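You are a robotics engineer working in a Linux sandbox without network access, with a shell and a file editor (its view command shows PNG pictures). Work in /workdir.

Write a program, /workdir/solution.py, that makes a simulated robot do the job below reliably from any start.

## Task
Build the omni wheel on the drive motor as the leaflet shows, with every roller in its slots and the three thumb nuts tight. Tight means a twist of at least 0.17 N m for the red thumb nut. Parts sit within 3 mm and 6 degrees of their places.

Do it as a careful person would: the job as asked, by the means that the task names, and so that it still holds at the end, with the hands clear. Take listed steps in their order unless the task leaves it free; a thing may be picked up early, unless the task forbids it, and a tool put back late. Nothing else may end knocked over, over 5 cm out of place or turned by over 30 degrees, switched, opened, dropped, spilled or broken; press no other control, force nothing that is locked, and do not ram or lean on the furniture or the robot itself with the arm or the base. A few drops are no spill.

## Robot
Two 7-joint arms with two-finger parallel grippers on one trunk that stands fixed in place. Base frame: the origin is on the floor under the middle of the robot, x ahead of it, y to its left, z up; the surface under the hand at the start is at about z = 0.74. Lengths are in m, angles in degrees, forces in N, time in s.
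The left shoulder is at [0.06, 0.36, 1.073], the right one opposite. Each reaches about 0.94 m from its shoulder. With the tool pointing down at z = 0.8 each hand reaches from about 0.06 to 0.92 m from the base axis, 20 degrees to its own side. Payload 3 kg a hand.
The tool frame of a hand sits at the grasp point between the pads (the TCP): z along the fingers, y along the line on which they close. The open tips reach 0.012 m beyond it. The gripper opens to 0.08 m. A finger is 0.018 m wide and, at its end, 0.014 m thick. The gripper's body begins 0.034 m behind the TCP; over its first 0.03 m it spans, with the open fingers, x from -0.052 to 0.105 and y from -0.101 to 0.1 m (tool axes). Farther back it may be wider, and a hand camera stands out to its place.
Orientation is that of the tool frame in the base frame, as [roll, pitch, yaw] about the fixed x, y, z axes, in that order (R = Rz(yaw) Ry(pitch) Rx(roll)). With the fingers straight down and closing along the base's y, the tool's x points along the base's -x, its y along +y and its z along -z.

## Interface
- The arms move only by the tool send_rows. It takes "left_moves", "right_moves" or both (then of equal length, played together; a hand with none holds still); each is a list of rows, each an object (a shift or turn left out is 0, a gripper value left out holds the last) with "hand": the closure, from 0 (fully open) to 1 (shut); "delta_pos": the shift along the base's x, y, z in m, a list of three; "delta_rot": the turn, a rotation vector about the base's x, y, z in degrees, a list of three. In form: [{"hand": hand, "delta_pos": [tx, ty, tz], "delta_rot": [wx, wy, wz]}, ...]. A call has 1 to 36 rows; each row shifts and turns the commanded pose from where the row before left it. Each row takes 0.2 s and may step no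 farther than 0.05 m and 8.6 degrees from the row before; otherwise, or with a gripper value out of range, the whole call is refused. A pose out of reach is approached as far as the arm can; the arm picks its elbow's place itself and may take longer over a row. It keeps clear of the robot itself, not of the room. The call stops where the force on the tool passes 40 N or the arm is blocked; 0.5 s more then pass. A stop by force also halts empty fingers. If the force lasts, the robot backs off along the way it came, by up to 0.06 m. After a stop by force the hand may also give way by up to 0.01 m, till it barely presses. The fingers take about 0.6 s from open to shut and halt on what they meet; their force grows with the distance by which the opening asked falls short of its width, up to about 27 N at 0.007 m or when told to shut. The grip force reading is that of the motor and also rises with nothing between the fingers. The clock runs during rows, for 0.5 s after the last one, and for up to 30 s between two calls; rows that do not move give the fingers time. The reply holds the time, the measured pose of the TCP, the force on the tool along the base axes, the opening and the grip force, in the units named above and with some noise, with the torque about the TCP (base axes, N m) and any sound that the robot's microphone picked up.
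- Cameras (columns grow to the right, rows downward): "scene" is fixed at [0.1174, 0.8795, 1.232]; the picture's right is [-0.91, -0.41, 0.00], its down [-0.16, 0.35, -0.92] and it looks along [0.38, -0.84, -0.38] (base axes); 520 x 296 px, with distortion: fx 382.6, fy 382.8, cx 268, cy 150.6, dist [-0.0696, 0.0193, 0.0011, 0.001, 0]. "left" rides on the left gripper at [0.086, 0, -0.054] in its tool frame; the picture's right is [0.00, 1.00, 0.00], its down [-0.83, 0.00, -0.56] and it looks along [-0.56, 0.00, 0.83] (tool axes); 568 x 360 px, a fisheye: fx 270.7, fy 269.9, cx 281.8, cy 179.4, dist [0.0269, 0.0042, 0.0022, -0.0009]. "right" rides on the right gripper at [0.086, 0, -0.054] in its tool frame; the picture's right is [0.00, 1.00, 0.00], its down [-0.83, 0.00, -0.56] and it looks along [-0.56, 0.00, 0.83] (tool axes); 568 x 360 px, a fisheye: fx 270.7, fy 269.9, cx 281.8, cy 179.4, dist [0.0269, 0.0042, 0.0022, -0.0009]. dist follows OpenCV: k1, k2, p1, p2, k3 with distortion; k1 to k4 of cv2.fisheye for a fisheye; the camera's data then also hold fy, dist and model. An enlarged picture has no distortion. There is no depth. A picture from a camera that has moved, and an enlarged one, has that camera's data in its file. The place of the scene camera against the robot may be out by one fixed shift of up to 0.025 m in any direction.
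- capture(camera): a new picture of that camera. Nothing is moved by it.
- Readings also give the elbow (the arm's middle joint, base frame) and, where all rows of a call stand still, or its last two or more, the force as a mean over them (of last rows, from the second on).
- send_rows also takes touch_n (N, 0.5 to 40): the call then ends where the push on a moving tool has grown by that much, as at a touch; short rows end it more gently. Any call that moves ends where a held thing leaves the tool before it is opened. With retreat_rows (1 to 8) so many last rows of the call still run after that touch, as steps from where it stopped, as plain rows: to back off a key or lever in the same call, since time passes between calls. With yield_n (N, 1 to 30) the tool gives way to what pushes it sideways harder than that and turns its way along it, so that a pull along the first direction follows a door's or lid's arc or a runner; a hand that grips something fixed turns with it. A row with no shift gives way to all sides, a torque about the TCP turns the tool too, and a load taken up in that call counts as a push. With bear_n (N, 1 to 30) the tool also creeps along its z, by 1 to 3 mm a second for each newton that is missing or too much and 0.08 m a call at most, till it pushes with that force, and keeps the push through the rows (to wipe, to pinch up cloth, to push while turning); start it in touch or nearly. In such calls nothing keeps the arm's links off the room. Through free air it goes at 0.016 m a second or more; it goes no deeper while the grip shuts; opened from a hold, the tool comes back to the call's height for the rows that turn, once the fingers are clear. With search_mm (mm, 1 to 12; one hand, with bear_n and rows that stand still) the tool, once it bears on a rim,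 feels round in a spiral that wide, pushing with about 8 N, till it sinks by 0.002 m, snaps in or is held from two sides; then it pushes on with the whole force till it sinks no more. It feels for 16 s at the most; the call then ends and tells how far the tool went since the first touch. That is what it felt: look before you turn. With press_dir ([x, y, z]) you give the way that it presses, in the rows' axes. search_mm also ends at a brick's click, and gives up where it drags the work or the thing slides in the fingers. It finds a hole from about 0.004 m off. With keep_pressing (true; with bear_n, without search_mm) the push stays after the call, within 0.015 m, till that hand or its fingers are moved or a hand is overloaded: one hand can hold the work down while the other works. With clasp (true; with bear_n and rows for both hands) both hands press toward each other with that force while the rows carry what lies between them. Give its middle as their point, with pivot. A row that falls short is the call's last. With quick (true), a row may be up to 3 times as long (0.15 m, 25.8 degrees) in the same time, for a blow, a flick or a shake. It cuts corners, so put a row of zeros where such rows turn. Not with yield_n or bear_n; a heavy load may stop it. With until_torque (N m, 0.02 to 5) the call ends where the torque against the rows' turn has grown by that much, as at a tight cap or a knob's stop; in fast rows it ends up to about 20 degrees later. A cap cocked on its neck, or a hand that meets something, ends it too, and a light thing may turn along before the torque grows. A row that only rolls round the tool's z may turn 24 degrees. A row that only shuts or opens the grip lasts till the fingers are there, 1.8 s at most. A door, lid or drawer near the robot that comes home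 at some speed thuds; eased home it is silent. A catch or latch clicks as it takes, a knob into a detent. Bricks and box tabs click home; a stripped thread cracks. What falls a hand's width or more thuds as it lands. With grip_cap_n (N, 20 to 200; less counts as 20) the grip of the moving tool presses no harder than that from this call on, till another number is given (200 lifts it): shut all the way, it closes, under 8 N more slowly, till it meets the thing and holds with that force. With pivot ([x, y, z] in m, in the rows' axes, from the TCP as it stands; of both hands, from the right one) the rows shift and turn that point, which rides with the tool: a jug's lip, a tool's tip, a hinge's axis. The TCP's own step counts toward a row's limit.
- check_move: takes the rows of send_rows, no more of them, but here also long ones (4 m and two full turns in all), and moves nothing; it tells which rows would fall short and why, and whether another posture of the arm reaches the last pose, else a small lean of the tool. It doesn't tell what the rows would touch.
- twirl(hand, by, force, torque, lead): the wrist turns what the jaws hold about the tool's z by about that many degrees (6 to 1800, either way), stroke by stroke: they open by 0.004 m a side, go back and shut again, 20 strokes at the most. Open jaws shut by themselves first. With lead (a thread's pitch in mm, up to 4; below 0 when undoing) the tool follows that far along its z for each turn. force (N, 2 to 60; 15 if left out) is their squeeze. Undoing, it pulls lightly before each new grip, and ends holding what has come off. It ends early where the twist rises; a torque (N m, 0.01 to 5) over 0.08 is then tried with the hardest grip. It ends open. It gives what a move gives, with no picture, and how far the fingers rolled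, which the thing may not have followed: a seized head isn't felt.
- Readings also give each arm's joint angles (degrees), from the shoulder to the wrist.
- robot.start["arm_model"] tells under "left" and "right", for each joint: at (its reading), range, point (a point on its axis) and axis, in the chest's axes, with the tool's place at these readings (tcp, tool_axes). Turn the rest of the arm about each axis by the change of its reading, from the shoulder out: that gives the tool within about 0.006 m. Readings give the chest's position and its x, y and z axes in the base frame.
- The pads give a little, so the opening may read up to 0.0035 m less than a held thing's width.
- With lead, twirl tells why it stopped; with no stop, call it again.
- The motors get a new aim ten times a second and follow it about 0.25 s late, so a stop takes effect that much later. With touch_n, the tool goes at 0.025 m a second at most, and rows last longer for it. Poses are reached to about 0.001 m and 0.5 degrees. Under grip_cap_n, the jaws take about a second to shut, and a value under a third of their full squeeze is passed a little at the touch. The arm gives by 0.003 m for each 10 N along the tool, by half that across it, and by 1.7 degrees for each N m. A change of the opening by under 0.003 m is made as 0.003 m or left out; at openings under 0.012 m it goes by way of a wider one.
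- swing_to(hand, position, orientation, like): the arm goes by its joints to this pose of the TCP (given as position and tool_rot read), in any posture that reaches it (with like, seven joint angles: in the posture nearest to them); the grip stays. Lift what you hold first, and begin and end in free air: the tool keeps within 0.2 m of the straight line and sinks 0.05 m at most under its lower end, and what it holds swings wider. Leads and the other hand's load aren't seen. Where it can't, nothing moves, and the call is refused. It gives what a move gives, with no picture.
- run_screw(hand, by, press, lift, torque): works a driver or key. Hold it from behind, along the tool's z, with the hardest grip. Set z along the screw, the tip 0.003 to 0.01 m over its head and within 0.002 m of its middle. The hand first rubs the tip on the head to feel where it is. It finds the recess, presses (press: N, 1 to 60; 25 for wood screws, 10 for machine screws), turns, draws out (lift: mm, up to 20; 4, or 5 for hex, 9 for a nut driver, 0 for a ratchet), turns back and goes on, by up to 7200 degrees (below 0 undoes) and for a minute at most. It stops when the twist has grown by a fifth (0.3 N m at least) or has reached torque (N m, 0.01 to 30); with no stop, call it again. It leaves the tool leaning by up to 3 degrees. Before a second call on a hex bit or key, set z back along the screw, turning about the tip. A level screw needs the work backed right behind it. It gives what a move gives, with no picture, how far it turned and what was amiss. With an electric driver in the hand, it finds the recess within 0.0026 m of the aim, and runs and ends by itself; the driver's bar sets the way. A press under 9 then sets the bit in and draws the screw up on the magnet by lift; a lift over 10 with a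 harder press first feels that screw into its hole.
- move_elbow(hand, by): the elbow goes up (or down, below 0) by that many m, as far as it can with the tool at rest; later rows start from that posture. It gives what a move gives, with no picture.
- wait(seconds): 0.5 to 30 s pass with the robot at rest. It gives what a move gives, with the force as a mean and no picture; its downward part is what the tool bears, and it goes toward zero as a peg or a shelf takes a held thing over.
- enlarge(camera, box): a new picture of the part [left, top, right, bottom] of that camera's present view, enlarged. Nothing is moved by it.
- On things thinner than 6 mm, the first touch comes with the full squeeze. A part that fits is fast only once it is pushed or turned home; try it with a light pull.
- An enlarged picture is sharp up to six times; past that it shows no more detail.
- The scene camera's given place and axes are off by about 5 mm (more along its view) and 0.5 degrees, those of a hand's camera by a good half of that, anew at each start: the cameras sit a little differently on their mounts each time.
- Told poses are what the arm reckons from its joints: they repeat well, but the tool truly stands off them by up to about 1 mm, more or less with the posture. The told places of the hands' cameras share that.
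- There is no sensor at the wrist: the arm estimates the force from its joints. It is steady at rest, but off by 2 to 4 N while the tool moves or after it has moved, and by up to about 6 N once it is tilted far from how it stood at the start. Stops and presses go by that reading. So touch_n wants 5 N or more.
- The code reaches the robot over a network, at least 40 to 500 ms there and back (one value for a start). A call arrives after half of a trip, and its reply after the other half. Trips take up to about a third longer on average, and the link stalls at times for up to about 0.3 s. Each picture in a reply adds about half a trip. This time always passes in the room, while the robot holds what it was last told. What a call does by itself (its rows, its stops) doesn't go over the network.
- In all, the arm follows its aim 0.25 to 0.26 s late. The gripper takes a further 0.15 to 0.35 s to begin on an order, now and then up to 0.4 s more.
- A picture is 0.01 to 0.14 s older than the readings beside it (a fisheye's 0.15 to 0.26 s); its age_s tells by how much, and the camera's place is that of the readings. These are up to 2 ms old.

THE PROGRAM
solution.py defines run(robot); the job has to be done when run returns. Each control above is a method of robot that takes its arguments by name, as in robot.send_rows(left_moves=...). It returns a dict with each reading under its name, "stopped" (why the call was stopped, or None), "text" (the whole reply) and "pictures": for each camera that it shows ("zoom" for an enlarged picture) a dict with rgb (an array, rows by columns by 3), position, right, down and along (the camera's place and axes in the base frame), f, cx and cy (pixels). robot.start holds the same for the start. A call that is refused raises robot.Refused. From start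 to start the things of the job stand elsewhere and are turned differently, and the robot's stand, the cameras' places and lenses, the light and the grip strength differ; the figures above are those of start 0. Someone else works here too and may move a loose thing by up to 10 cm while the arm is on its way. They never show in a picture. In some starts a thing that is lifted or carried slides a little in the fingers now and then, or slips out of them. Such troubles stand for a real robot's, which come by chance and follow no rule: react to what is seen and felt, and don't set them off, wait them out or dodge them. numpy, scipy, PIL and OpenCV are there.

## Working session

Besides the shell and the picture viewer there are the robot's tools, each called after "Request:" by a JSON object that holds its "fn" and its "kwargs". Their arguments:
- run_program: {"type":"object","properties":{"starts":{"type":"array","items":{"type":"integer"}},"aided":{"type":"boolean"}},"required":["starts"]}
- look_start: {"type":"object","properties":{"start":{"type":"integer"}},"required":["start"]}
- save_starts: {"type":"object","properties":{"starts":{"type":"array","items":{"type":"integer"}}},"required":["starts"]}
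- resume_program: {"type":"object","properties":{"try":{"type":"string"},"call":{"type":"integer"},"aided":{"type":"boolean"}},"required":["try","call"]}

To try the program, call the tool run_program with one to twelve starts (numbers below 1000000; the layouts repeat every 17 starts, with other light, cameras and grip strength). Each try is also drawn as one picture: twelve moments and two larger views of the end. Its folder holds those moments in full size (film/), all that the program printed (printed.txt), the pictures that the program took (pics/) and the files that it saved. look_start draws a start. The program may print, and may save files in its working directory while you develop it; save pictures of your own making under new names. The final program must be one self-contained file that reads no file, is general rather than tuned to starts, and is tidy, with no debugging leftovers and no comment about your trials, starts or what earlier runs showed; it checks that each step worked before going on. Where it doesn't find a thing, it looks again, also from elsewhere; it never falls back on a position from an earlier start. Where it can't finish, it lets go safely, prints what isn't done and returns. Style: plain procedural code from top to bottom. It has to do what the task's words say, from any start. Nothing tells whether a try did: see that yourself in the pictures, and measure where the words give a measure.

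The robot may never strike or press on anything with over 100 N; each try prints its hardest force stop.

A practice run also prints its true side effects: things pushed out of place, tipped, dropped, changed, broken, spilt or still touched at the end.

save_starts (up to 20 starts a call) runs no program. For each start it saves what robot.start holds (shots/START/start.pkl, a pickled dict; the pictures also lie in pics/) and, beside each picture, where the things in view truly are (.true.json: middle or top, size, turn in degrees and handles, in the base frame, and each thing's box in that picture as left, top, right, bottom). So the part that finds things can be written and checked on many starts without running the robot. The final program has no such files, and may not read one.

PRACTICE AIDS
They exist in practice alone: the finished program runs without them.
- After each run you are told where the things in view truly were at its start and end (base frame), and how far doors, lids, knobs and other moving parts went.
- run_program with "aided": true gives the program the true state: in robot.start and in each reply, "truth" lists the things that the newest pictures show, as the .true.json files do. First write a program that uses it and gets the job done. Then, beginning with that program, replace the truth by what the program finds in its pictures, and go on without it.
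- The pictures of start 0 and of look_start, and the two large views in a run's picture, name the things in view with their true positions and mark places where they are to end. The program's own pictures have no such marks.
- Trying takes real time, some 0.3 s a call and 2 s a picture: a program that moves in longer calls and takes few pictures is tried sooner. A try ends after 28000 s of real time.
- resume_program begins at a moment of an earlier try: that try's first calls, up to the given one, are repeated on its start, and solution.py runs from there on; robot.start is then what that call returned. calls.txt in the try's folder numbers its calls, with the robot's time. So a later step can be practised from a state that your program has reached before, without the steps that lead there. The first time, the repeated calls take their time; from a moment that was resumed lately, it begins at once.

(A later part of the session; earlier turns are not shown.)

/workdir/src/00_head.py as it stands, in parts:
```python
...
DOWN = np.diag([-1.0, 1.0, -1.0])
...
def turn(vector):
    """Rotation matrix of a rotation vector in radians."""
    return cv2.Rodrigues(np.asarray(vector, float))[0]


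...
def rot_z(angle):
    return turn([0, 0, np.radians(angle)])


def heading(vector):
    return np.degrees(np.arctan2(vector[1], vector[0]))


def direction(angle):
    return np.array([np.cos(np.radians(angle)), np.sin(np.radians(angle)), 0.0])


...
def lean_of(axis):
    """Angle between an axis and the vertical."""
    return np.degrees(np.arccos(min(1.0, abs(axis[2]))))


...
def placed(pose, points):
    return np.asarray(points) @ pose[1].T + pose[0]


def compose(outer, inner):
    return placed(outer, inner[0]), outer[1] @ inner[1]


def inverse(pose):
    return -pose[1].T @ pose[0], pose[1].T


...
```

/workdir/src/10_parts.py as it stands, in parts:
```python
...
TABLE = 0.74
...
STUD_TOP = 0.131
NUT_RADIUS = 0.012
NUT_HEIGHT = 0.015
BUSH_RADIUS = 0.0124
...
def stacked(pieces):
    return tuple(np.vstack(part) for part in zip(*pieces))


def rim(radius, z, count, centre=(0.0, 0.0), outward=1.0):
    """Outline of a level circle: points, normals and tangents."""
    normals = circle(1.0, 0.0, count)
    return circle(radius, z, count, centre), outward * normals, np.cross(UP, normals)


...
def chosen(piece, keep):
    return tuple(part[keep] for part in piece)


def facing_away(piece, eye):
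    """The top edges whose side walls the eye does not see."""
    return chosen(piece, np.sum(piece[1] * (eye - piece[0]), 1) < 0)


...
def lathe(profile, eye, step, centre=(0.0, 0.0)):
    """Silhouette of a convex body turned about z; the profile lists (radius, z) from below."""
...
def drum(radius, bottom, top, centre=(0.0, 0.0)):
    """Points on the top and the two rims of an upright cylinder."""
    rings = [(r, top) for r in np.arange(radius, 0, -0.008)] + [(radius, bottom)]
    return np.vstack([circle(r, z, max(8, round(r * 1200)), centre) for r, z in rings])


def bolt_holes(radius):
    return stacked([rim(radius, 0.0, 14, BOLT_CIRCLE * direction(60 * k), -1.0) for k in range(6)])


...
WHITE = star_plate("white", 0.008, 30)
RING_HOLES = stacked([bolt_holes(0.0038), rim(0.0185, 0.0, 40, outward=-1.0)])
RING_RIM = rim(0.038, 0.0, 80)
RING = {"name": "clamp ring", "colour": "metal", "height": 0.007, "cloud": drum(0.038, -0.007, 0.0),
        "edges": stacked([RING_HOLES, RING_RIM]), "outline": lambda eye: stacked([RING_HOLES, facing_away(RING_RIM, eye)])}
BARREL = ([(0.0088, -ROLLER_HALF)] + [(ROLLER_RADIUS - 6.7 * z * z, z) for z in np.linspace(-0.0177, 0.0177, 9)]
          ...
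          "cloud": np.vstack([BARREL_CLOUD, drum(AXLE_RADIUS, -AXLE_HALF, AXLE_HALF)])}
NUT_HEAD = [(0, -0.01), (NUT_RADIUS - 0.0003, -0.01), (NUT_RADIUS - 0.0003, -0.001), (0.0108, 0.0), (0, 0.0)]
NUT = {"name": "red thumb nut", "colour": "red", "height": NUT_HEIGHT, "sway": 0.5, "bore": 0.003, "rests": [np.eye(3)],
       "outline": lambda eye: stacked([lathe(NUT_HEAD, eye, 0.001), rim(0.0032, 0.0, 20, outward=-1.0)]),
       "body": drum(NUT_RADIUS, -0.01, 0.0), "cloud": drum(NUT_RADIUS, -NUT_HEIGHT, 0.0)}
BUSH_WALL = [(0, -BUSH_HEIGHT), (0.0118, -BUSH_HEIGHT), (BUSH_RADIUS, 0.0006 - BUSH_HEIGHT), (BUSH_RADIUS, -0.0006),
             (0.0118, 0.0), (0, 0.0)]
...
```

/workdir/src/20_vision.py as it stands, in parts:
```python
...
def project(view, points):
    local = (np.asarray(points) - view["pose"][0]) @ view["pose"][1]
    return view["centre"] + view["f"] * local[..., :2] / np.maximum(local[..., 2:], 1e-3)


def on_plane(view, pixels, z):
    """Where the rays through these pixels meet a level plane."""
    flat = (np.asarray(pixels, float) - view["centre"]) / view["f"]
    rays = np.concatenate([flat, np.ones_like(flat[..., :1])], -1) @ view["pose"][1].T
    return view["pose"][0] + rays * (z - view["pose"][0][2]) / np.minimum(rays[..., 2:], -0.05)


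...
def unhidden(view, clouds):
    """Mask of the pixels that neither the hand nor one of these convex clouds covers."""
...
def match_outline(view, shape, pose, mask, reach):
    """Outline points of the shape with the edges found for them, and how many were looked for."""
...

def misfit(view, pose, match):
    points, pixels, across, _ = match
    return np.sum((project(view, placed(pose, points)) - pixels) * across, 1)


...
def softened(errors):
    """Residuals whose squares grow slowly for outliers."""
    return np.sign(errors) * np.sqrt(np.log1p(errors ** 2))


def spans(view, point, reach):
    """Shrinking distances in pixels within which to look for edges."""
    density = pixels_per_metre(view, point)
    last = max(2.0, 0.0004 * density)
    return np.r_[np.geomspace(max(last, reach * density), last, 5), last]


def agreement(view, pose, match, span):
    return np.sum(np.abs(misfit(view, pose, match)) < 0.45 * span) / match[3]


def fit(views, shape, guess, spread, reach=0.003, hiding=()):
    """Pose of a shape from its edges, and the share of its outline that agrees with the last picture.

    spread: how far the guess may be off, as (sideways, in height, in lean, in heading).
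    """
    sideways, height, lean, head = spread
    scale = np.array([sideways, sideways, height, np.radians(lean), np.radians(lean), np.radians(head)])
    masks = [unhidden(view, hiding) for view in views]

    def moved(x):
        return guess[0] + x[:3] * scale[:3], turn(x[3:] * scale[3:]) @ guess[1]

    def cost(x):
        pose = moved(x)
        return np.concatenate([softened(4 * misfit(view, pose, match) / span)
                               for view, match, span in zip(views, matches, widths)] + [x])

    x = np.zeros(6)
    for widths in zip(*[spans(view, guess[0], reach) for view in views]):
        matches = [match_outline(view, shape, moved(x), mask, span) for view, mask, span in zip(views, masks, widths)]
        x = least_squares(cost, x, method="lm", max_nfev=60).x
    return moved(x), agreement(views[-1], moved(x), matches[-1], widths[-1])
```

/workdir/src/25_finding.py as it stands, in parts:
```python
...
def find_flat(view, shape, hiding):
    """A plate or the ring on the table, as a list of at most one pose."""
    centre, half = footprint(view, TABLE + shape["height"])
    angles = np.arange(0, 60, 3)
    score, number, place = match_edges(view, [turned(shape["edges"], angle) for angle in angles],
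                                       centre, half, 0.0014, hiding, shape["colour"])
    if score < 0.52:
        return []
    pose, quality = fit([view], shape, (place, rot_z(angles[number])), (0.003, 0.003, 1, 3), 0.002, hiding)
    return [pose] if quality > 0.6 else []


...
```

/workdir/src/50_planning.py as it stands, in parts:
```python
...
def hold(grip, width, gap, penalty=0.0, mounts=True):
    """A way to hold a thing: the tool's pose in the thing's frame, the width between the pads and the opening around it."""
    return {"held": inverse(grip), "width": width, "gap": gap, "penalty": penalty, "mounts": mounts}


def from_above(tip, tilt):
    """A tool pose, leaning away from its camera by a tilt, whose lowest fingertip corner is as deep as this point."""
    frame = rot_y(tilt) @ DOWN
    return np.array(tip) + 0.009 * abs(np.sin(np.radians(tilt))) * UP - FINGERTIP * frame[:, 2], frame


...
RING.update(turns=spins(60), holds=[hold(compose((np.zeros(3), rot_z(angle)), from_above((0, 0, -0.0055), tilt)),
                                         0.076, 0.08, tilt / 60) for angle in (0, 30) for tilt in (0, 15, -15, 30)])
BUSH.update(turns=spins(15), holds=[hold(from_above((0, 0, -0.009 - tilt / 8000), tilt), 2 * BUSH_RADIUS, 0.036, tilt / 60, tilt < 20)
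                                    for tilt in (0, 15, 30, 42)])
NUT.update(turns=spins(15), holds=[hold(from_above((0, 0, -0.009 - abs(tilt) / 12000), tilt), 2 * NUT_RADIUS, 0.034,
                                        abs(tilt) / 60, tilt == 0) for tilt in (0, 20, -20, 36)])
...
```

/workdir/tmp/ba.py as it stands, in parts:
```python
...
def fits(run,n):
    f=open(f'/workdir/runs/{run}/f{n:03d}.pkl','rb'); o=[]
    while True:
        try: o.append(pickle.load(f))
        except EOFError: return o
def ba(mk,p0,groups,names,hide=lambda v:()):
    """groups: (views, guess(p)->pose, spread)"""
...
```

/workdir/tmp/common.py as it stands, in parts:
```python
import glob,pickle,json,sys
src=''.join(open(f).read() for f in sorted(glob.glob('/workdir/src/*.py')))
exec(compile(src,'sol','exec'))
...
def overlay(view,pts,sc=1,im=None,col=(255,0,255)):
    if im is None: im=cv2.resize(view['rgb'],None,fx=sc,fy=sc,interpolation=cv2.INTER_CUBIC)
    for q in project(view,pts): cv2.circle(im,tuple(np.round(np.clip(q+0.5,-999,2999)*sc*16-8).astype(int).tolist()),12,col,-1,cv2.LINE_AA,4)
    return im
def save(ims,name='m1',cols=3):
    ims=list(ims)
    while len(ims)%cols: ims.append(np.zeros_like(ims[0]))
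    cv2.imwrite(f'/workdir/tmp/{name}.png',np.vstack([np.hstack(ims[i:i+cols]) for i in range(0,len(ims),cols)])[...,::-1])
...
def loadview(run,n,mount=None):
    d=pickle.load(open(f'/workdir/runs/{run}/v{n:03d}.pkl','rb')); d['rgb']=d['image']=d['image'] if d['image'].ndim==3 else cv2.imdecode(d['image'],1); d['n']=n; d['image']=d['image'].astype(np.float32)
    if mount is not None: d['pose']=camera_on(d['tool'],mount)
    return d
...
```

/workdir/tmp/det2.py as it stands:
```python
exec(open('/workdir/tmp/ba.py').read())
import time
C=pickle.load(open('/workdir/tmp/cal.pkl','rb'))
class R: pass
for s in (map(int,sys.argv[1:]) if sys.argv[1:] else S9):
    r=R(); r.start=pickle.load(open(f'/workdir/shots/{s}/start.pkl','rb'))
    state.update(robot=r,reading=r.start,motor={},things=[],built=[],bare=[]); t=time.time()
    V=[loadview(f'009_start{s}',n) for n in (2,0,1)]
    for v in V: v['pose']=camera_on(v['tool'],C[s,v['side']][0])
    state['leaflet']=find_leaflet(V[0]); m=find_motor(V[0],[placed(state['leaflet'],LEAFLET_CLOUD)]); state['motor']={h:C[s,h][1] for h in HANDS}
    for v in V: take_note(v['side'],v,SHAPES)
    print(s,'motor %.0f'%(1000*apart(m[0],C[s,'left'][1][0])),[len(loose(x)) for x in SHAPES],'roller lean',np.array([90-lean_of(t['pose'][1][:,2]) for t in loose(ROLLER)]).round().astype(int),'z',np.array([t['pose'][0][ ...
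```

View /workdir/tmp/m1.png

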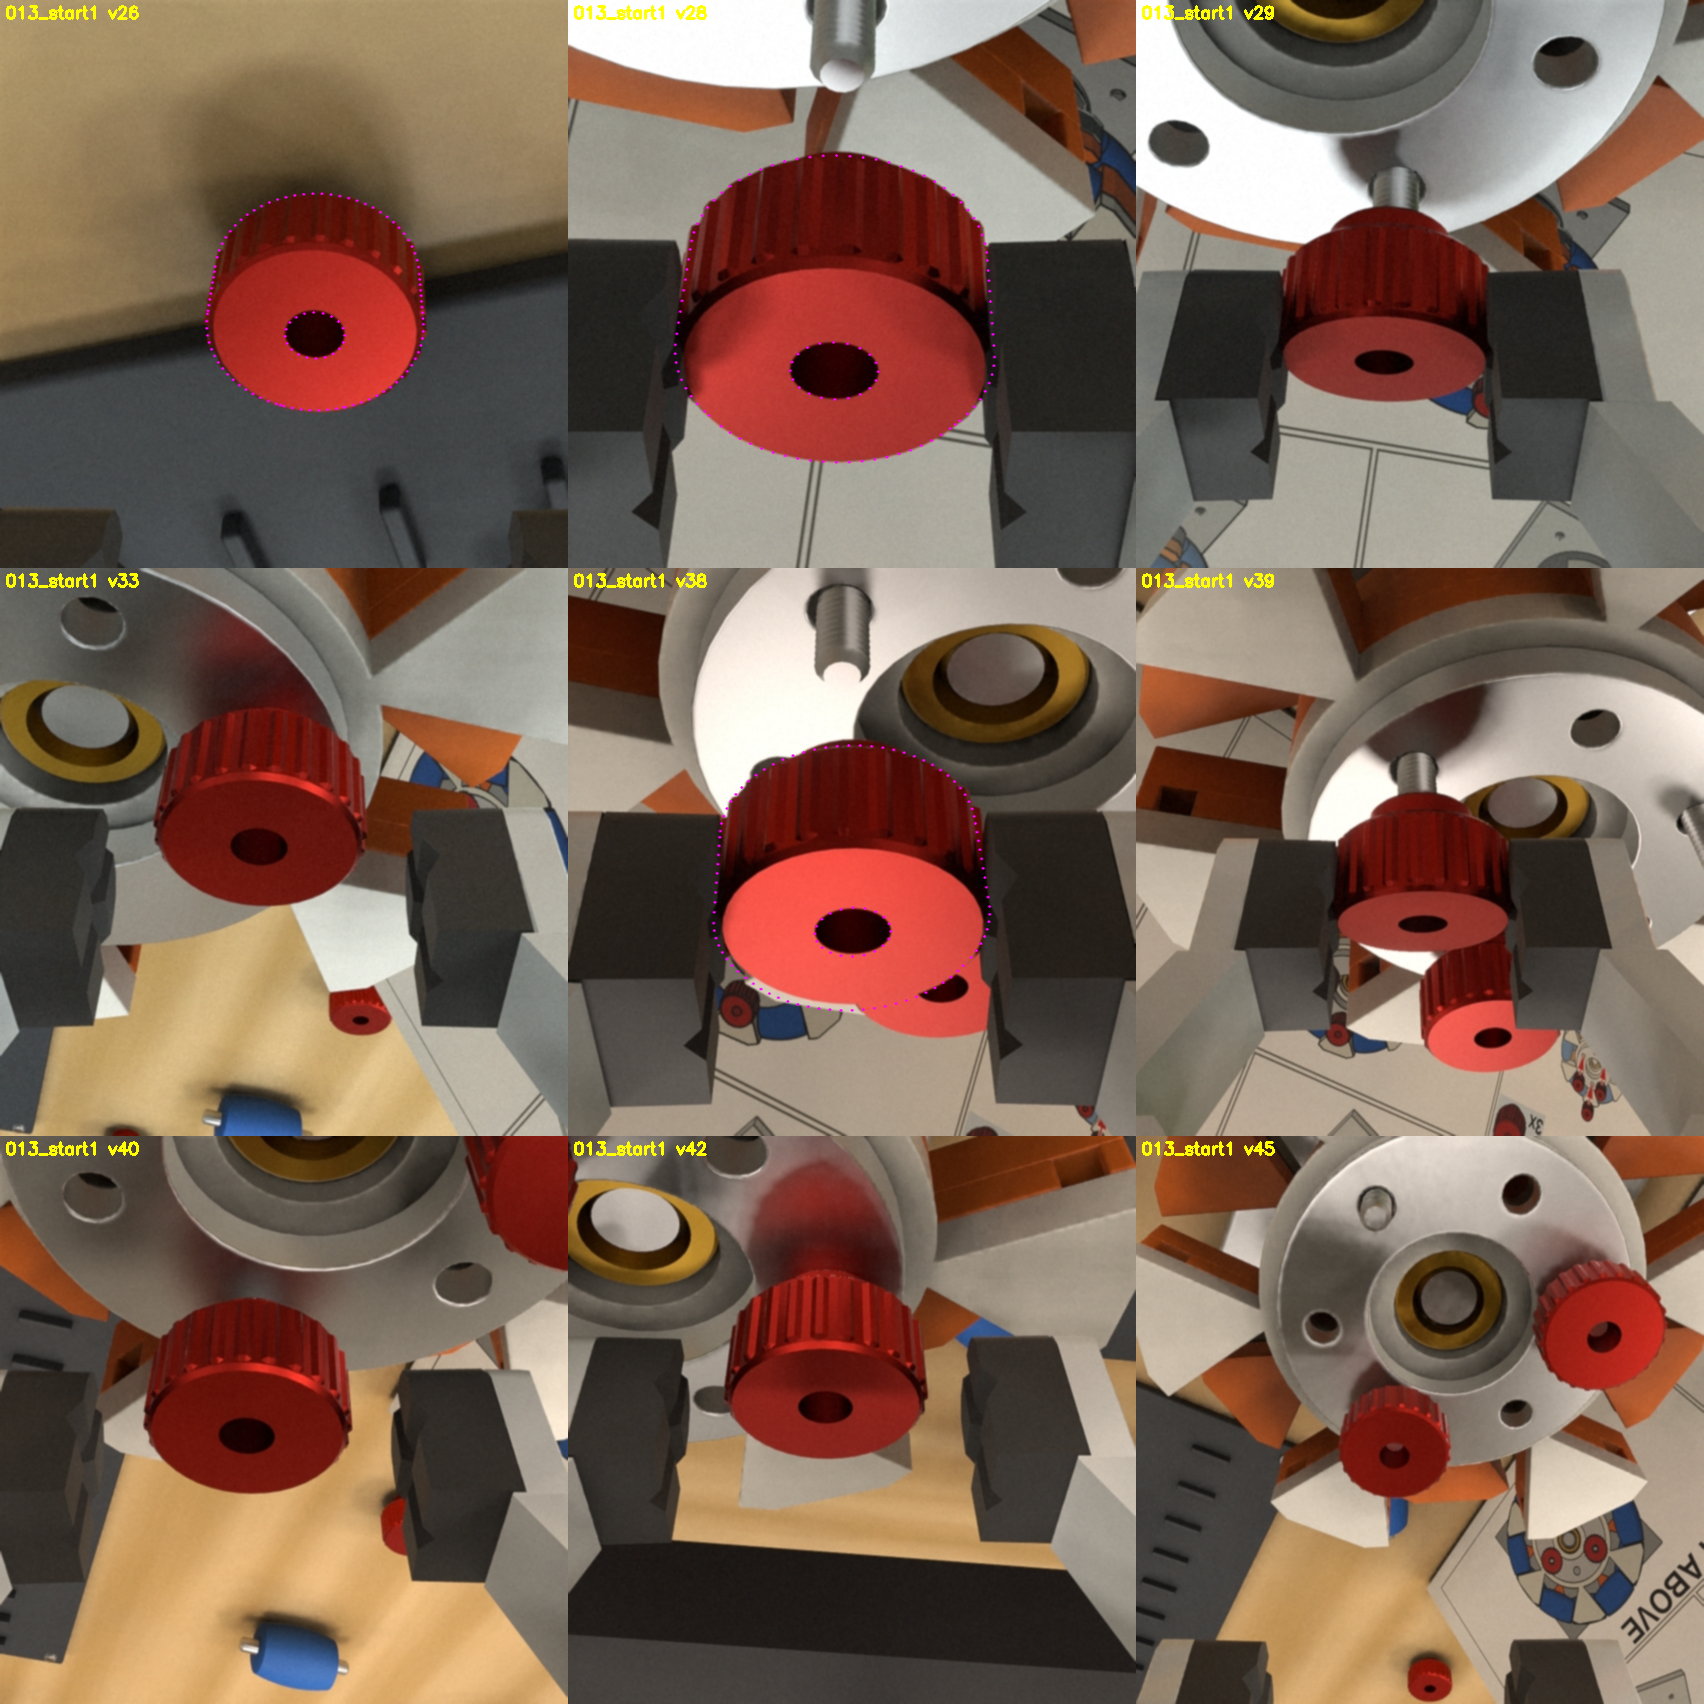

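```bash
cd /workdir && cat > tmp/bd.py <<'EOF'
exec(open('/workdir/tmp/ba.py').read())
run='013_start1'
def mk(p):
    R,b,h,c=np.array(p)/1000
    return dict(RING,outline=lambda eye: stacked([rim(h,0,14,c*direction(60*k),-1.0) for k in range(6)]+[rim(b,0,40,outward=-1.0),rim(R,0,80)]))
G=[]
for n in (20,21): p=fits(run,n)[0][2]; a=heading(p[1][:,0]); G.append(([loadview(run,n)],lambda x,p=p,a=a:(np.r_[p[0][:2],TABLE+0.007],rot_z(a)),(0.003,0.002,0.3,2)))
for n in (23,24): p=fits(run,n)[0][2]; G.append(([loadview(run,n)],lambda x,p=p:p,(0.003,0.002,1,1)))
import itertools
mk2=lambda p: mk(np.r_[p,29.0])
x,P=ba(mk2,[38.8,18.5,3.8],G,'R bore hole'.split()); print([p[0][2] for p in P])
ims=[overlay(V[0],placed(p,mk2(x)['outline'](None)[0])) for (V,_,_),p in zip(G,P)][1:]
def mk(p):
    r,t,h,H,c=np.array(p)/1000
    return dict(NUT,outline=lambda eye: stacked([chosen(q:=lathe([(0,-H),(r,-H),(r,-c),(t,0),(0,0)],eye,0.001),q[0][:,2]<-0.0002),rim(t,0,60),rim(h,0.0,20,outward=-1.0)]))
G=[]
for n in (25,26,35,36): 
    p=fits(run,n)[0][2]; v=loadview(run,n); c=on_plane(v,project(v,p[0]),TABLE+0.015); G.append(([v],lambda x,c=c:(c,np.eye(3)),(0.003,0.001,0.2,1)))
for n in (28,38): 
    p=fits(run,n)[0][2]; G.append(([loadview(run,n)],lambda x,p=p:(p[0],np.eye(3)),(0.003,0.002,1,1)))
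x,P=ba(mk,[11.8,10.8,3.1,10,0.9],G,'r top hole H c'.split())
ims+=[overlay(V[0],placed(p,mk(x)['outline'](placed(inverse(p),V[0]['pose'][0]))[0])) for (V,_,_),p in zip(G,P)][3:]
save(ims)
EOF
python3 tmp/bd.py
```

```text
{'R': 38.73, 'bore': 18.63, 'hole': 3.73}
rms px [0.21, 0.24, 0.24, 0.26]
   [-1.59  0.65  0.37] [0.03 0.12 0.04]
   [-0.78  0.35  0.64] [ 0.08  0.15 -0.13]
   [ 0.39  0.02 -0.2 ] [0.04 0.1  0.05]
   [ 1.48  0.01 -1.96] [-0.08 -0.13 -0.09]
[np.float64(0.7473715825137367), np.float64(0.7476367479135417), np.float64(0.8942582860676036), np.float64(0.861372693312211)]
{'r': 12.68, 'top': 11.59, 'hole': 3.37, 'H': 9.85, 'c': 2.24}
rms px [0.73, 0.79, 0.65, 0.21, 0.2, 0.19]
   [-0.16  0.09  0.41] [ 0.21 -0.81  0.01]
   [-1.37  0.48  1.56] [ 0.18 -0.48 -0.01]
   [ 0.26  0.09 -0.28] [ 0.16 -0.4   0.01]
   [-0.03 -0.02 -0.05] [ 0.07  0.17 -0.  ]
   [ 3.99  0.9  -3.14] [ 0.02  0.93 -0.  ]
   [ 2.93  3.03 -3.01] [-0.76  1.   -0.  ]
```

View /workdir/tmp/m1.png

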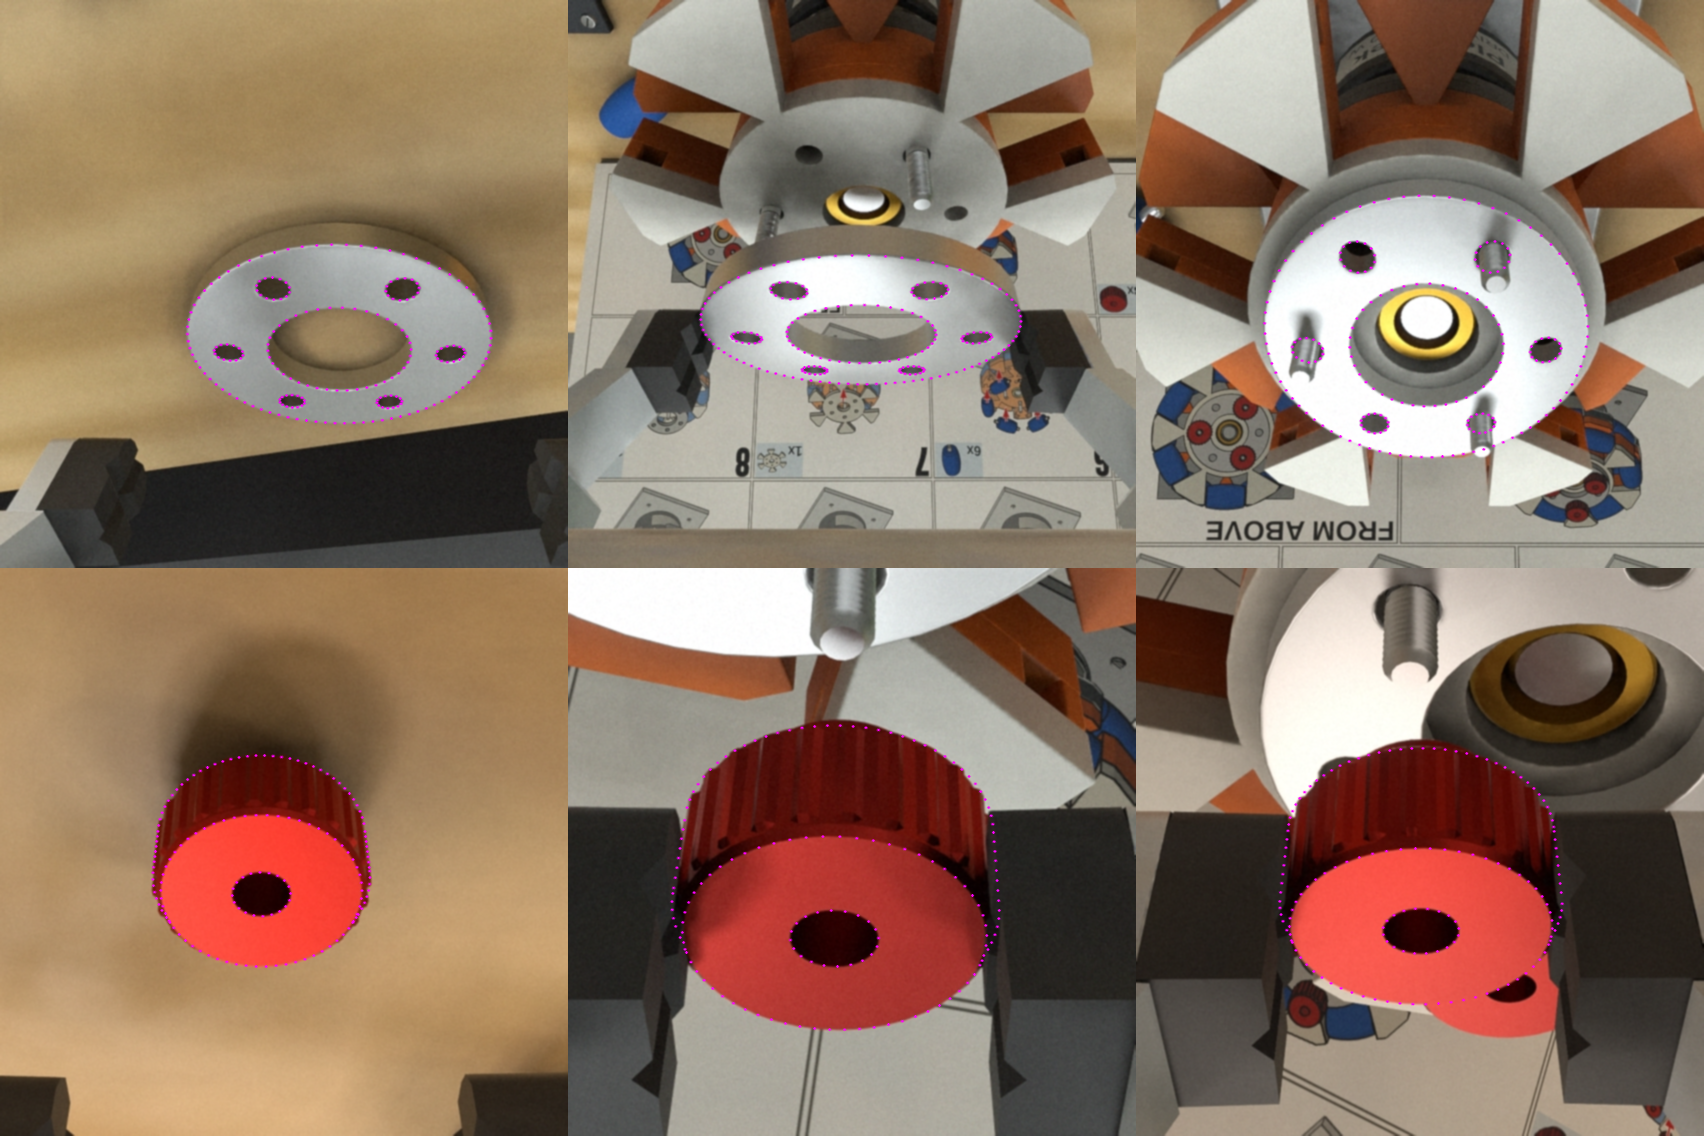

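```bash
cd /workdir && cat > tmp/bd.py <<'EOF'
exec(open('/workdir/tmp/ba.py').read())
run='013_start1'
def mk(p):
    t,h=np.array(p)/1000
    return dict(NUT,outline=lambda eye: stacked([rim(t,0,60),rim(h,0.0,20,outward=-1.0)]))
for pair in ((25,26),(35,36)):
    G=[]
    for n in pair:
        p=fits(run,n)[0][2]; v=loadview(run,n); c=on_plane(v,project(v,p[0]),TABLE+0.015); G.append(([v],lambda x,c=c:(c,np.eye(3)),(0.003,0.006,0.05,1)))
    out=[]
    for g in G:
        V,gf,s=g; p,q=fit(V,mk([11,3.2]),gf(0),s,0.002); out.append((V[0]['pose'][0],p[0])); print(p[0]*1000,q)
    (e1,p1),(e2,p2)=out
    k=np.linalg.lstsq(np.c_[p1-e1,-(p2-e2)],e2-e1,rcond=None)[0]; print('scale',k,'top r',11*k,(e1+k[0]*(p1-e1))*1000,(e2+k[1]*(p2-e2))*1000)
for n in (27,28,37,38,29,39,33,40,42):
    v=loadview(run,n); g=compose(v['tool'],(np.array([0,0,0.002]),DOWN.T)); 
    best=max((fit([v],mk([11,3.2]),(g[0]+[0,0,dz]+dx*v['tool'][1][:,0],np.eye(3)),(0.003,0.003,6,1),0.003) for dz in (-.003,0,.003) for dx in (-.002,0,.002)),key=lambda r:r[1])
    p,q=best; print(n,'q %.2f'%q,'in tool',placed(inverse(v['tool']),p[0])*1000,'lean %.1f'%lean_of(p[1][:,2]),'z %.1f'%(p[0][2]*1000-740),placed(inverse(v['state']['motor'][v['side']]),p[0])*1000)
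EOF
python3 tmp/bd.py
```

```text
[447.48 -69.78 765.7 ] 0.9
[446.79 -69.34 763.08] 0.5625
scale [1.05 1.06] top r [11.56 11.65] [451.52 -71.04 757.55] [451.58 -70.85 757.55]
[ 653.84 -245.25  762.55] 0.825
[ 653.78 -245.38  759.9 ] 0.9875
scale [1.04 1.04] top r [11.43 11.42] [ 656.91 -244.43  756.22] [ 656.93 -244.53  756.22]
27 q 1.00 in tool [-0.53  0.29  5.38] lean 1.4 z 179.2 [-14.03  25.04 178.43]
28 q 1.00 in tool [-0.36  0.31  5.25] lean 0.9 z 163.1 [-15.17  25.91 162.35]
37 q 1.00 in tool [-0.27 -0.35  4.38] lean 0.6 z 179.2 [ 29.6    0.41 179.2 ]
38 q 0.92 in tool [-0.35 -0.36  4.44] lean 0.9 z 162.0 [ 28.16  -0.51 161.93]
29 q 0.98 in tool [-0.69  0.26  4.91] lean 14.2 z 148.5 [-13.9   25.84 147.68]
39 q 0.98 in tool [-1.11 -0.29  3.9 ] lean 16.8 z 147.1 [ 27.65   1.78 147.04]
33 q 0.38 in tool [-0.23  0.73  1.98] lean 8.4 z 145.1 [-13.06  26.97 144.31]
40 q 0.97 in tool [ 2.86 -0.48  4.91] lean 0.3 z 142.8 [ 26.13  -1.33 142.77]
42 q 0.97 in tool [ 2.82 -0.36  4.05] lean 0.3 z 139.1 [ 28.38   3.04 139.06]
```

```bash
cd /workdir && cat > tmp/bd.py <<'EOF'
exec(open('/workdir/tmp/ba.py').read())
run='013_start1'
def mk(p):
    r,h,H,c=np.array(p)/1000; t=0.0115
    return dict(NUT,outline=lambda eye: stacked([chosen(q:=lathe([(0,-H),(r,-H),(r,-0.001),(t-0.001,0),(0,0)],eye,0.001),q[0][:,2]<-0.0012),rim(t,0,72),rim(h,0.0,24,outward=-1.0)]))
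G=[]
for n in (25,26,35,36): 
    p=fits(run,n)[0][2]; v=loadview(run,n); c=on_plane(v,project(v,p[0]),TABLE+0.016); G.append(([v],lambda x,c=c:(c,np.eye(3)),(0.003,0.002,0.2,1)))
for n in (28,38): 
    v=loadview(run,n); c=placed(v['tool'],[-0.0043,0,0.0075]); G.append(([v],lambda x,c=c:(c,np.eye(3)),(0.003,0.002,1,1)))
x,P=ba(mk,[12.2,3.35,10,0.9],G,'r hole H c'.split())
ims=[overlay(V[0],placed(p,mk(x)['outline'](placed(inverse(p),V[0]['pose'][0]))[0])) for (V,_,_),p in zip(G,P)]
save([im[100:500,80:480] for im in ims[:5]],cols=5)
EOF
python3 tmp/bd.py
```

```text
{'r': 12.58, 'hole': 3.35, 'H': 9.8, 'c': 0.9}
rms px [0.74, 0.82, 0.37, 0.14, 0.17, 0.18]
   [-0.44  0.17  0.91] [ 0.13 -0.8   0.  ]
   [-1.22  0.43  1.39] [ 0.17 -0.68  0.  ]
   [ 0.45  0.13 -0.85] [-0.01 -0.27 -0.  ]
   [ 0.23  0.05 -0.35] [ 0.03  0.09 -0.  ]
   [ 0.01  0.18 -0.63] [-0.01  0.83  0.  ]
   [-0.2  -0.69  0.81] [-0.76  0.96  0.  ]
```

View /workdir/tmp/m1.png

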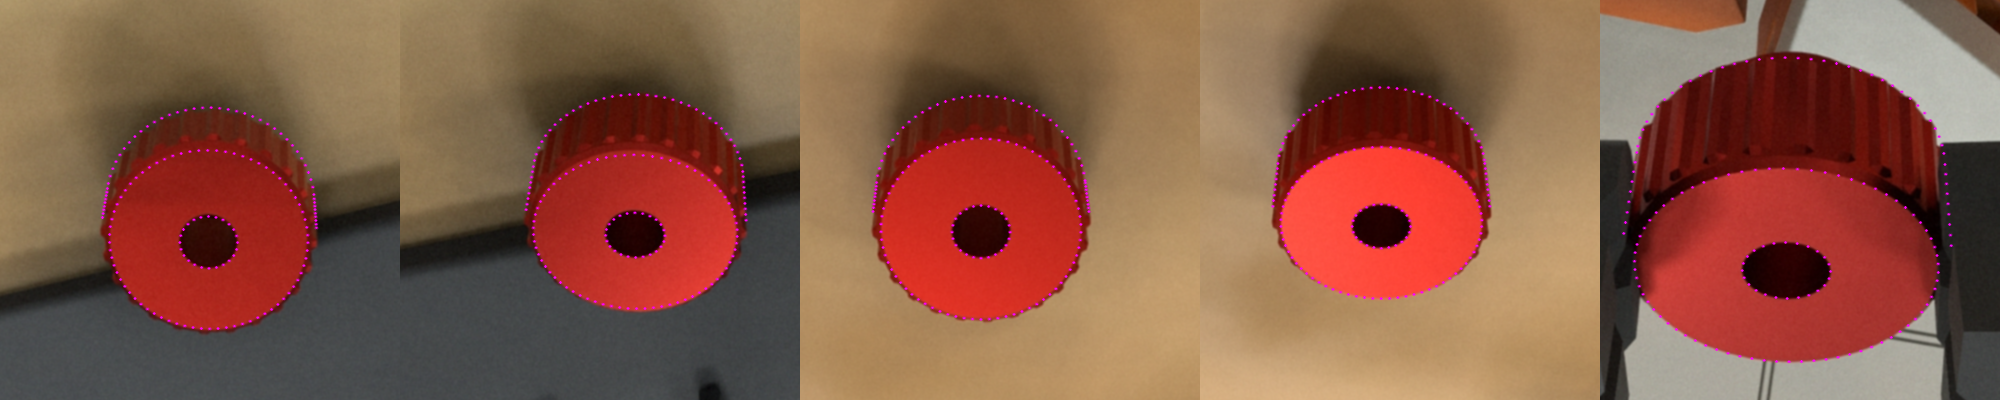

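```bash
cd /workdir && python3 - <<'EOF'
p='src/10_parts.py'; s=open(p).read()
s=s.replace("NUT_RADIUS = 0.012\nNUT_HEIGHT = 0.015","NUT_RADIUS = 0.0125\nNUT_HEIGHT = 0.016")
s=s.replace("RING_HOLES = stacked([bolt_holes(0.0038), rim(0.0185, 0.0, 40, outward=-1.0)])\nRING_RIM = rim(0.038, 0.0, 80)\n",
 "RING_EDGES = stacked([bolt_holes(0.00373), rim(0.0186, 0.0, 40, outward=-1.0), rim(0.0387, 0.0, 80)])\n")
s=s.replace('''drum(0.038, -0.007, 0.0),
        "edges": stacked([RING_HOLES, RING_RIM]), "outline": lambda eye: stacked([RING_HOLES, facing_away(RING_RIM, eye)])}''','''drum(0.039, -0.007, 0.0),
        "edges": RING_EDGES, "outline": lambda eye: RING_EDGES}''')
i=s.index("NUT_HEAD ="); j=s.index("BUSH_WALL =")
s=s[:i]+'''NUT_TOP = stacked([rim(0.0115, 0.0, 60), rim(0.00335, 0.0, 24, outward=-1.0)])
NUT_UNDERSIDE = rim(NUT_RADIUS, -0.0098, 60)
NUT = {"name": "red thumb nut", "colour": "red", "height": NUT_HEIGHT, "sway": 2, "bore": 0.003, "rests": [np.eye(3)],
       "outline": lambda eye: stacked([NUT_TOP, chosen(NUT_UNDERSIDE, NUT_UNDERSIDE[1] @ eye > 0.6 * np.hypot(eye[0], eye[1]) + 0.02)]),
       "body": drum(NUT_RADIUS, -0.01, 0.0), "cloud": drum(NUT_RADIUS, -NUT_HEIGHT, 0.0)}
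'''+s[j:]
open(p,'w').write(s)
p='src/50_planning.py'; s=open(p).read()
s=s.replace("0.076, 0.08, tilt / 60)","0.078, 0.08, tilt / 60)")
s=s.replace("hold(from_above((0, 0, -0.009 - abs(tilt) / 12000), tilt), 2 * NUT_RADIUS, 0.034,","hold(from_above((0, 0, -0.0115 - abs(tilt) / 20000), tilt), 0.024, 0.034,")
open(p,'w').write(s)
EOF
python3 tmp/det2.py | cut -c1-45 &
cat > tmp/a.py <<'EOF'
exec(open('/workdir/tmp/ba.py').read())
run='013_start1'
for n in (25,26,35,36,27,28,37,38,20,21,22,23,24):
    v=loadview(run,n); name,g,p,q=fits(run,n)[0]; sh=NUT if 'nut' in name else RING
    if n in (27,28,37,38): g=(placed(v['tool'],[-0.0043,0,0.0075]),np.eye(3))
    elif sh is NUT: g=(on_plane(v,project(v,p[0]),TABLE+0.016)+[0.001,0.001,0],np.eye(3))
    p,q=fit([v],sh,g,(0.004,0.004,2,8),0.004); print(n,'q %.2f'%q,p[0]*1000,'lean %.1f'%lean_of(p[1][:,2]),placed(inverse(v['tool']),p[0])*1000)
EOF
python3 tmp/a.py; wait; grep -n "^15[0-9] \|^20[0-9] " runs/013_start1/calls.txt | head -20 | tr '\n' ';'; python3 -c "
import pickle; print(pickle.load(open('shots/1/start.pkl','rb'))['arm_model']['left']['range'])"
```

```text
25 q 0.95 [452.21 -71.26 756.1 ] lean 3.9 [ -1.86  -1.21 113.7 ]
26 q 1.00 [451.25 -70.76 757.91] lean 4.0 [-1.87 -0.62 43.33]
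35 q 0.85 [ 656.09 -244.65  758.04] lean 1.3 [ -0.29  -0.86 113.36]
36 q 0.96 [ 656.2  -244.72  757.09] lean 0.3 [-3.99 -0.51 45.5 ]
27 q 0.84 [635.44 172.39 919.88] lean 1.1 [0.4  0.31 4.72]
28 q 0.92 [639.26 174.24 901.54] lean 0.8 [-2.49  0.24  6.78]
37 q 0.89 [612.78 129.99 918.8 ] lean 0.6 [-0.88 -0.36  4.8 ]
38 q 0.64 [608.83 128.33 904.52] lean 1.6 [ 3.35 -0.37  1.9 ]
20 q 1.00 [346.84 137.09 747.48] lean 0.1 [  0.45  -0.52 124.35]
21 q 0.96 [347.04 136.62 747.69] lean 0.2 [-0.93  0.24 45.91]
22 q 0.98 [612.4  158.95 913.46] lean 0.4 [-1.88  0.31  9.55]
23 q 0.97 [611.67 158.56 894.28] lean 0.4 [-1.86  0.31  9.53]
24 q 0.91 [611.26 158.94 861.47] lean 0.3 [21.06  0.11 93.29]
1 motor 4 [1, 1, 1, 1, 12, 3, 1] roller lean 
2 motor 1 [1, 1, 1, 1, 12, 3, 1] roller lean 
3 motor 2 [1, 1, 1, 1, 12, 3, 1] roller lean 
6 motor 1 [1, 1, 1, 1, 12, 2, 1] roller lean 
9 motor 2 [1, 1, 1, 1, 12, 3, 1] roller lean 
10 motor 2 [1, 1, 1, 1, 12, 3, 1] roller lean
11 motor 4 [1, 1, 1, 1, 12, 2, 1] roller lean
12 motor 2 [1, 1, 1, 1, 12, 3, 1] roller lean
13 motor 3 [1, 1, 1, 1, 12, 3, 1] roller lean
14 motor 2 [1, 1, 1, 1, 12, 3, 1] roller lean
150:150 231.0 s enlarge;151:151 232.9 s send_rows;152:152 234.1 s wait;153:153 234.3 s enlarge;154:154 237.0 s send_rows;155:155 238.0 s send_rows;156:156 239.6 s send_rows;157:157 241.0 s send_rows;158:158 242.5 s send_rows;159:159 245.0 s swing_to;200:200 302.2 s send_rows;201:201 303.6 s send_rows;202:202 304.9 s send_rows;203:203 306.1 s wait;204:204 306.4 s enlarge;205:205 308.6 s swing_to;206:206 310.1 s send_rows;207:207 311.4 s wait;208:208 311.6 s enlarge;209:209 313.7 s send_rows;[[-164.0, 164.0], [-99.0, 99.0], [-164.0, 164.0], [6.0, 174.0], [-164.0, 164.0], [-33.0, 179.0], [-209.0, 119.0]]
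```

```bash
cd /workdir && python3 - <<'EOF'
p='src/10_parts.py'; s=open(p).read()
i=s.index("NUT_TOP ="); j=s.index("BUSH_WALL =")
s=s[:i]+'''NUT_HEAD = [(0, -0.01), (NUT_RADIUS, -0.01), (NUT_RADIUS, -0.001), (0.0115, 0.0), (0, 0.0)]
NUT = {"name": "red thumb nut", "colour": "red", "height": NUT_HEIGHT, "sway": 2, "bore": 0.003, "rests": [np.eye(3)],
       "outline": lambda eye: stacked([rim(0.0115, 0.0, 60) if np.linalg.norm(eye) < 0.25 else lathe(NUT_HEAD, eye, 0.001),
                                       rim(0.00335, 0.0, 24, outward=-1.0)]),
       "body": drum(NUT_RADIUS, -0.01, 0.0), "cloud": drum(NUT_RADIUS, -NUT_HEIGHT, 0.0)}
'''+s[j:]
open(p,'w').write(s)
p='src/20_vision.py'; s=open(p).read()
i=s.index("def fit(")
s=s[:i]+'''def fit(view, shape, guess, spread, reach=0.003, hiding=()):
    """Pose of a shape from its edges, and the share of its outline that agrees with the picture.

    spread: how far the guess may be off, as (sideways, in height, in lean, in heading).
    """
    sideways, height, lean, head = spread
    scale = np.array([sideways, sideways, height, np.radians(lean), np.radians(lean), np.radians(head)])
    mask = unhidden(view, hiding)

    def moved(x):
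        return guess[0] + x[:3] * scale[:3], turn(x[3:] * scale[3:]) @ guess[1]

    def cost(x):
        return np.r_[softened(4 * misfit(view, moved(x), match) / span), x]

    x = np.zeros(6)
    for span in spans(view, guess[0], reach):
        match = match_outline(view, shape, moved(x), mask, span)
        x = least_squares(cost, x, method="lm", max_nfev=60).x
    return moved(x), agreement(view, moved(x), match, span)


def fit_closely(view, shape, guess, spread, reach, hiding=()):
    """A fit that starts anew from other distances and reaches until the outline agrees; quality 0 if it is out of view."""
    eye, best = view["pose"][0], (guess, 0.0)
    try:
        best = first = fit(view, shape, guess, spread, reach, hiding)
        ray = (first[0][0] - eye) / np.linalg.norm(first[0][0] - eye)
        nearest = eye + ray * ((guess[0] - eye) @ ray)
        starts = ([(nearest + depth * ray, 0.0008) for depth in (0.0, 0.004, -0.004)]
                  + [(guess[0], reach / 3), (guess[0], 2 * reach)])
        for position, span in starts:
            if best[1] < 0.95:
                best = max(best, fit(view, shape, (position, guess[1]), spread, span, hiding), key=lambda result: result[1])
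    except Trouble:
        pass
    return best


'''
open(p,'w').write(s)
import glob
for f in glob.glob('src/*.py'):
    s=open(f).read(); t=s.replace('fit([view], ','fit(view, ')
    if t!=s: open(f,'w').write(t)
EOF
cat > tmp/a.py <<'EOF'
exec(open('/workdir/tmp/ba.py').read())
import time
run='013_start1'; rng=np.random.default_rng(0)
for n in (25,26,35,36,27,28,37,38,33,40,42):
    v=loadview(run,n)
    if n not in (25,26,35,36): g=(placed(v['tool'],[-0.0043 if n<39 and n!=33 else -0.001,0,0.0075]),np.eye(3))
    else: g=(on_plane(v,project(v,fits(run,n)[0][2][0]),TABLE+0.016),np.eye(3))
    o=[]; t=time.time()
    for k in range(8):
        p,q=fit_closely(v,NUT,(g[0]+rng.normal(0,0.0015,3),g[1]),(0.003,0.003,2,8),0.004); o.append(np.r_[placed(inverse(v['tool']),p[0])*1000,p[0][2]*1000-740,lean_of(p[1][:,2]),q])
    o=np.array(o); print(n,np.median(o,0),'spread',np.ptp(o,axis=0),'%.2fs'%((time.time()-t)/8))
EOF
python3 tmp/a.py;  python3 tmp/det2.py 6 11 | cut -c1-45
```

```text
25 [ -1.82  -1.21 113.61  16.18   3.74   0.98] spread [0.02 0.   0.04 0.04 0.11 0.  ] 0.06s
26 [-2.68 -0.66 44.25 17.    4.07  1.  ] spread [0.03 0.   0.03 0.03 0.04 0.  ] 0.03s
35 [ -1.89  -0.86 116.53  14.86   1.65   0.92] spread [0.56 0.   1.11 1.11 0.08 0.  ] 0.36s
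36 [-5.31 -0.51 46.99 15.6   0.29  0.98] spread [0.44 0.   0.5  0.5  0.07 0.02] 0.02s
27 [ -4.4    0.18   8.15 176.46   1.34   1.  ] spread [0.1  0.   0.08 0.08 0.05 0.  ] 0.03s
28 [ -4.4    0.19   8.14 160.13   0.83   0.98] spread [0.51 0.01 0.36 0.37 0.07 0.02] 0.06s
37 [ -4.12  -0.34   7.   176.61   0.61   1.  ] spread [0.08 0.   0.06 0.06 0.05 0.  ] 0.03s
38 [ -4.19  -0.34   7.06 159.32   0.92   0.93] spread [1.77 0.01 1.21 1.22 0.23 0.03] 0.31s
33 [  1.3    0.1   10.1  136.99   0.21   0.96] spread [0.02 0.   0.02 0.02 0.03 0.  ] 0.20s
40 [ -0.82  -0.47   7.55 140.06   0.29   0.96] spread [0.08 0.   0.06 0.06 0.04 0.01] 0.07s
42 [ -0.9   -0.34   6.67 136.57   0.29   0.96] spread [0.03 0.   0.02 0.02 0.02 0.01] 0.02s
6 motor 1 [1, 1, 1, 1, 12, 3, 1] roller lean 
11 motor 4 [1, 1, 1, 1, 12, 3, 1] roller lean
```

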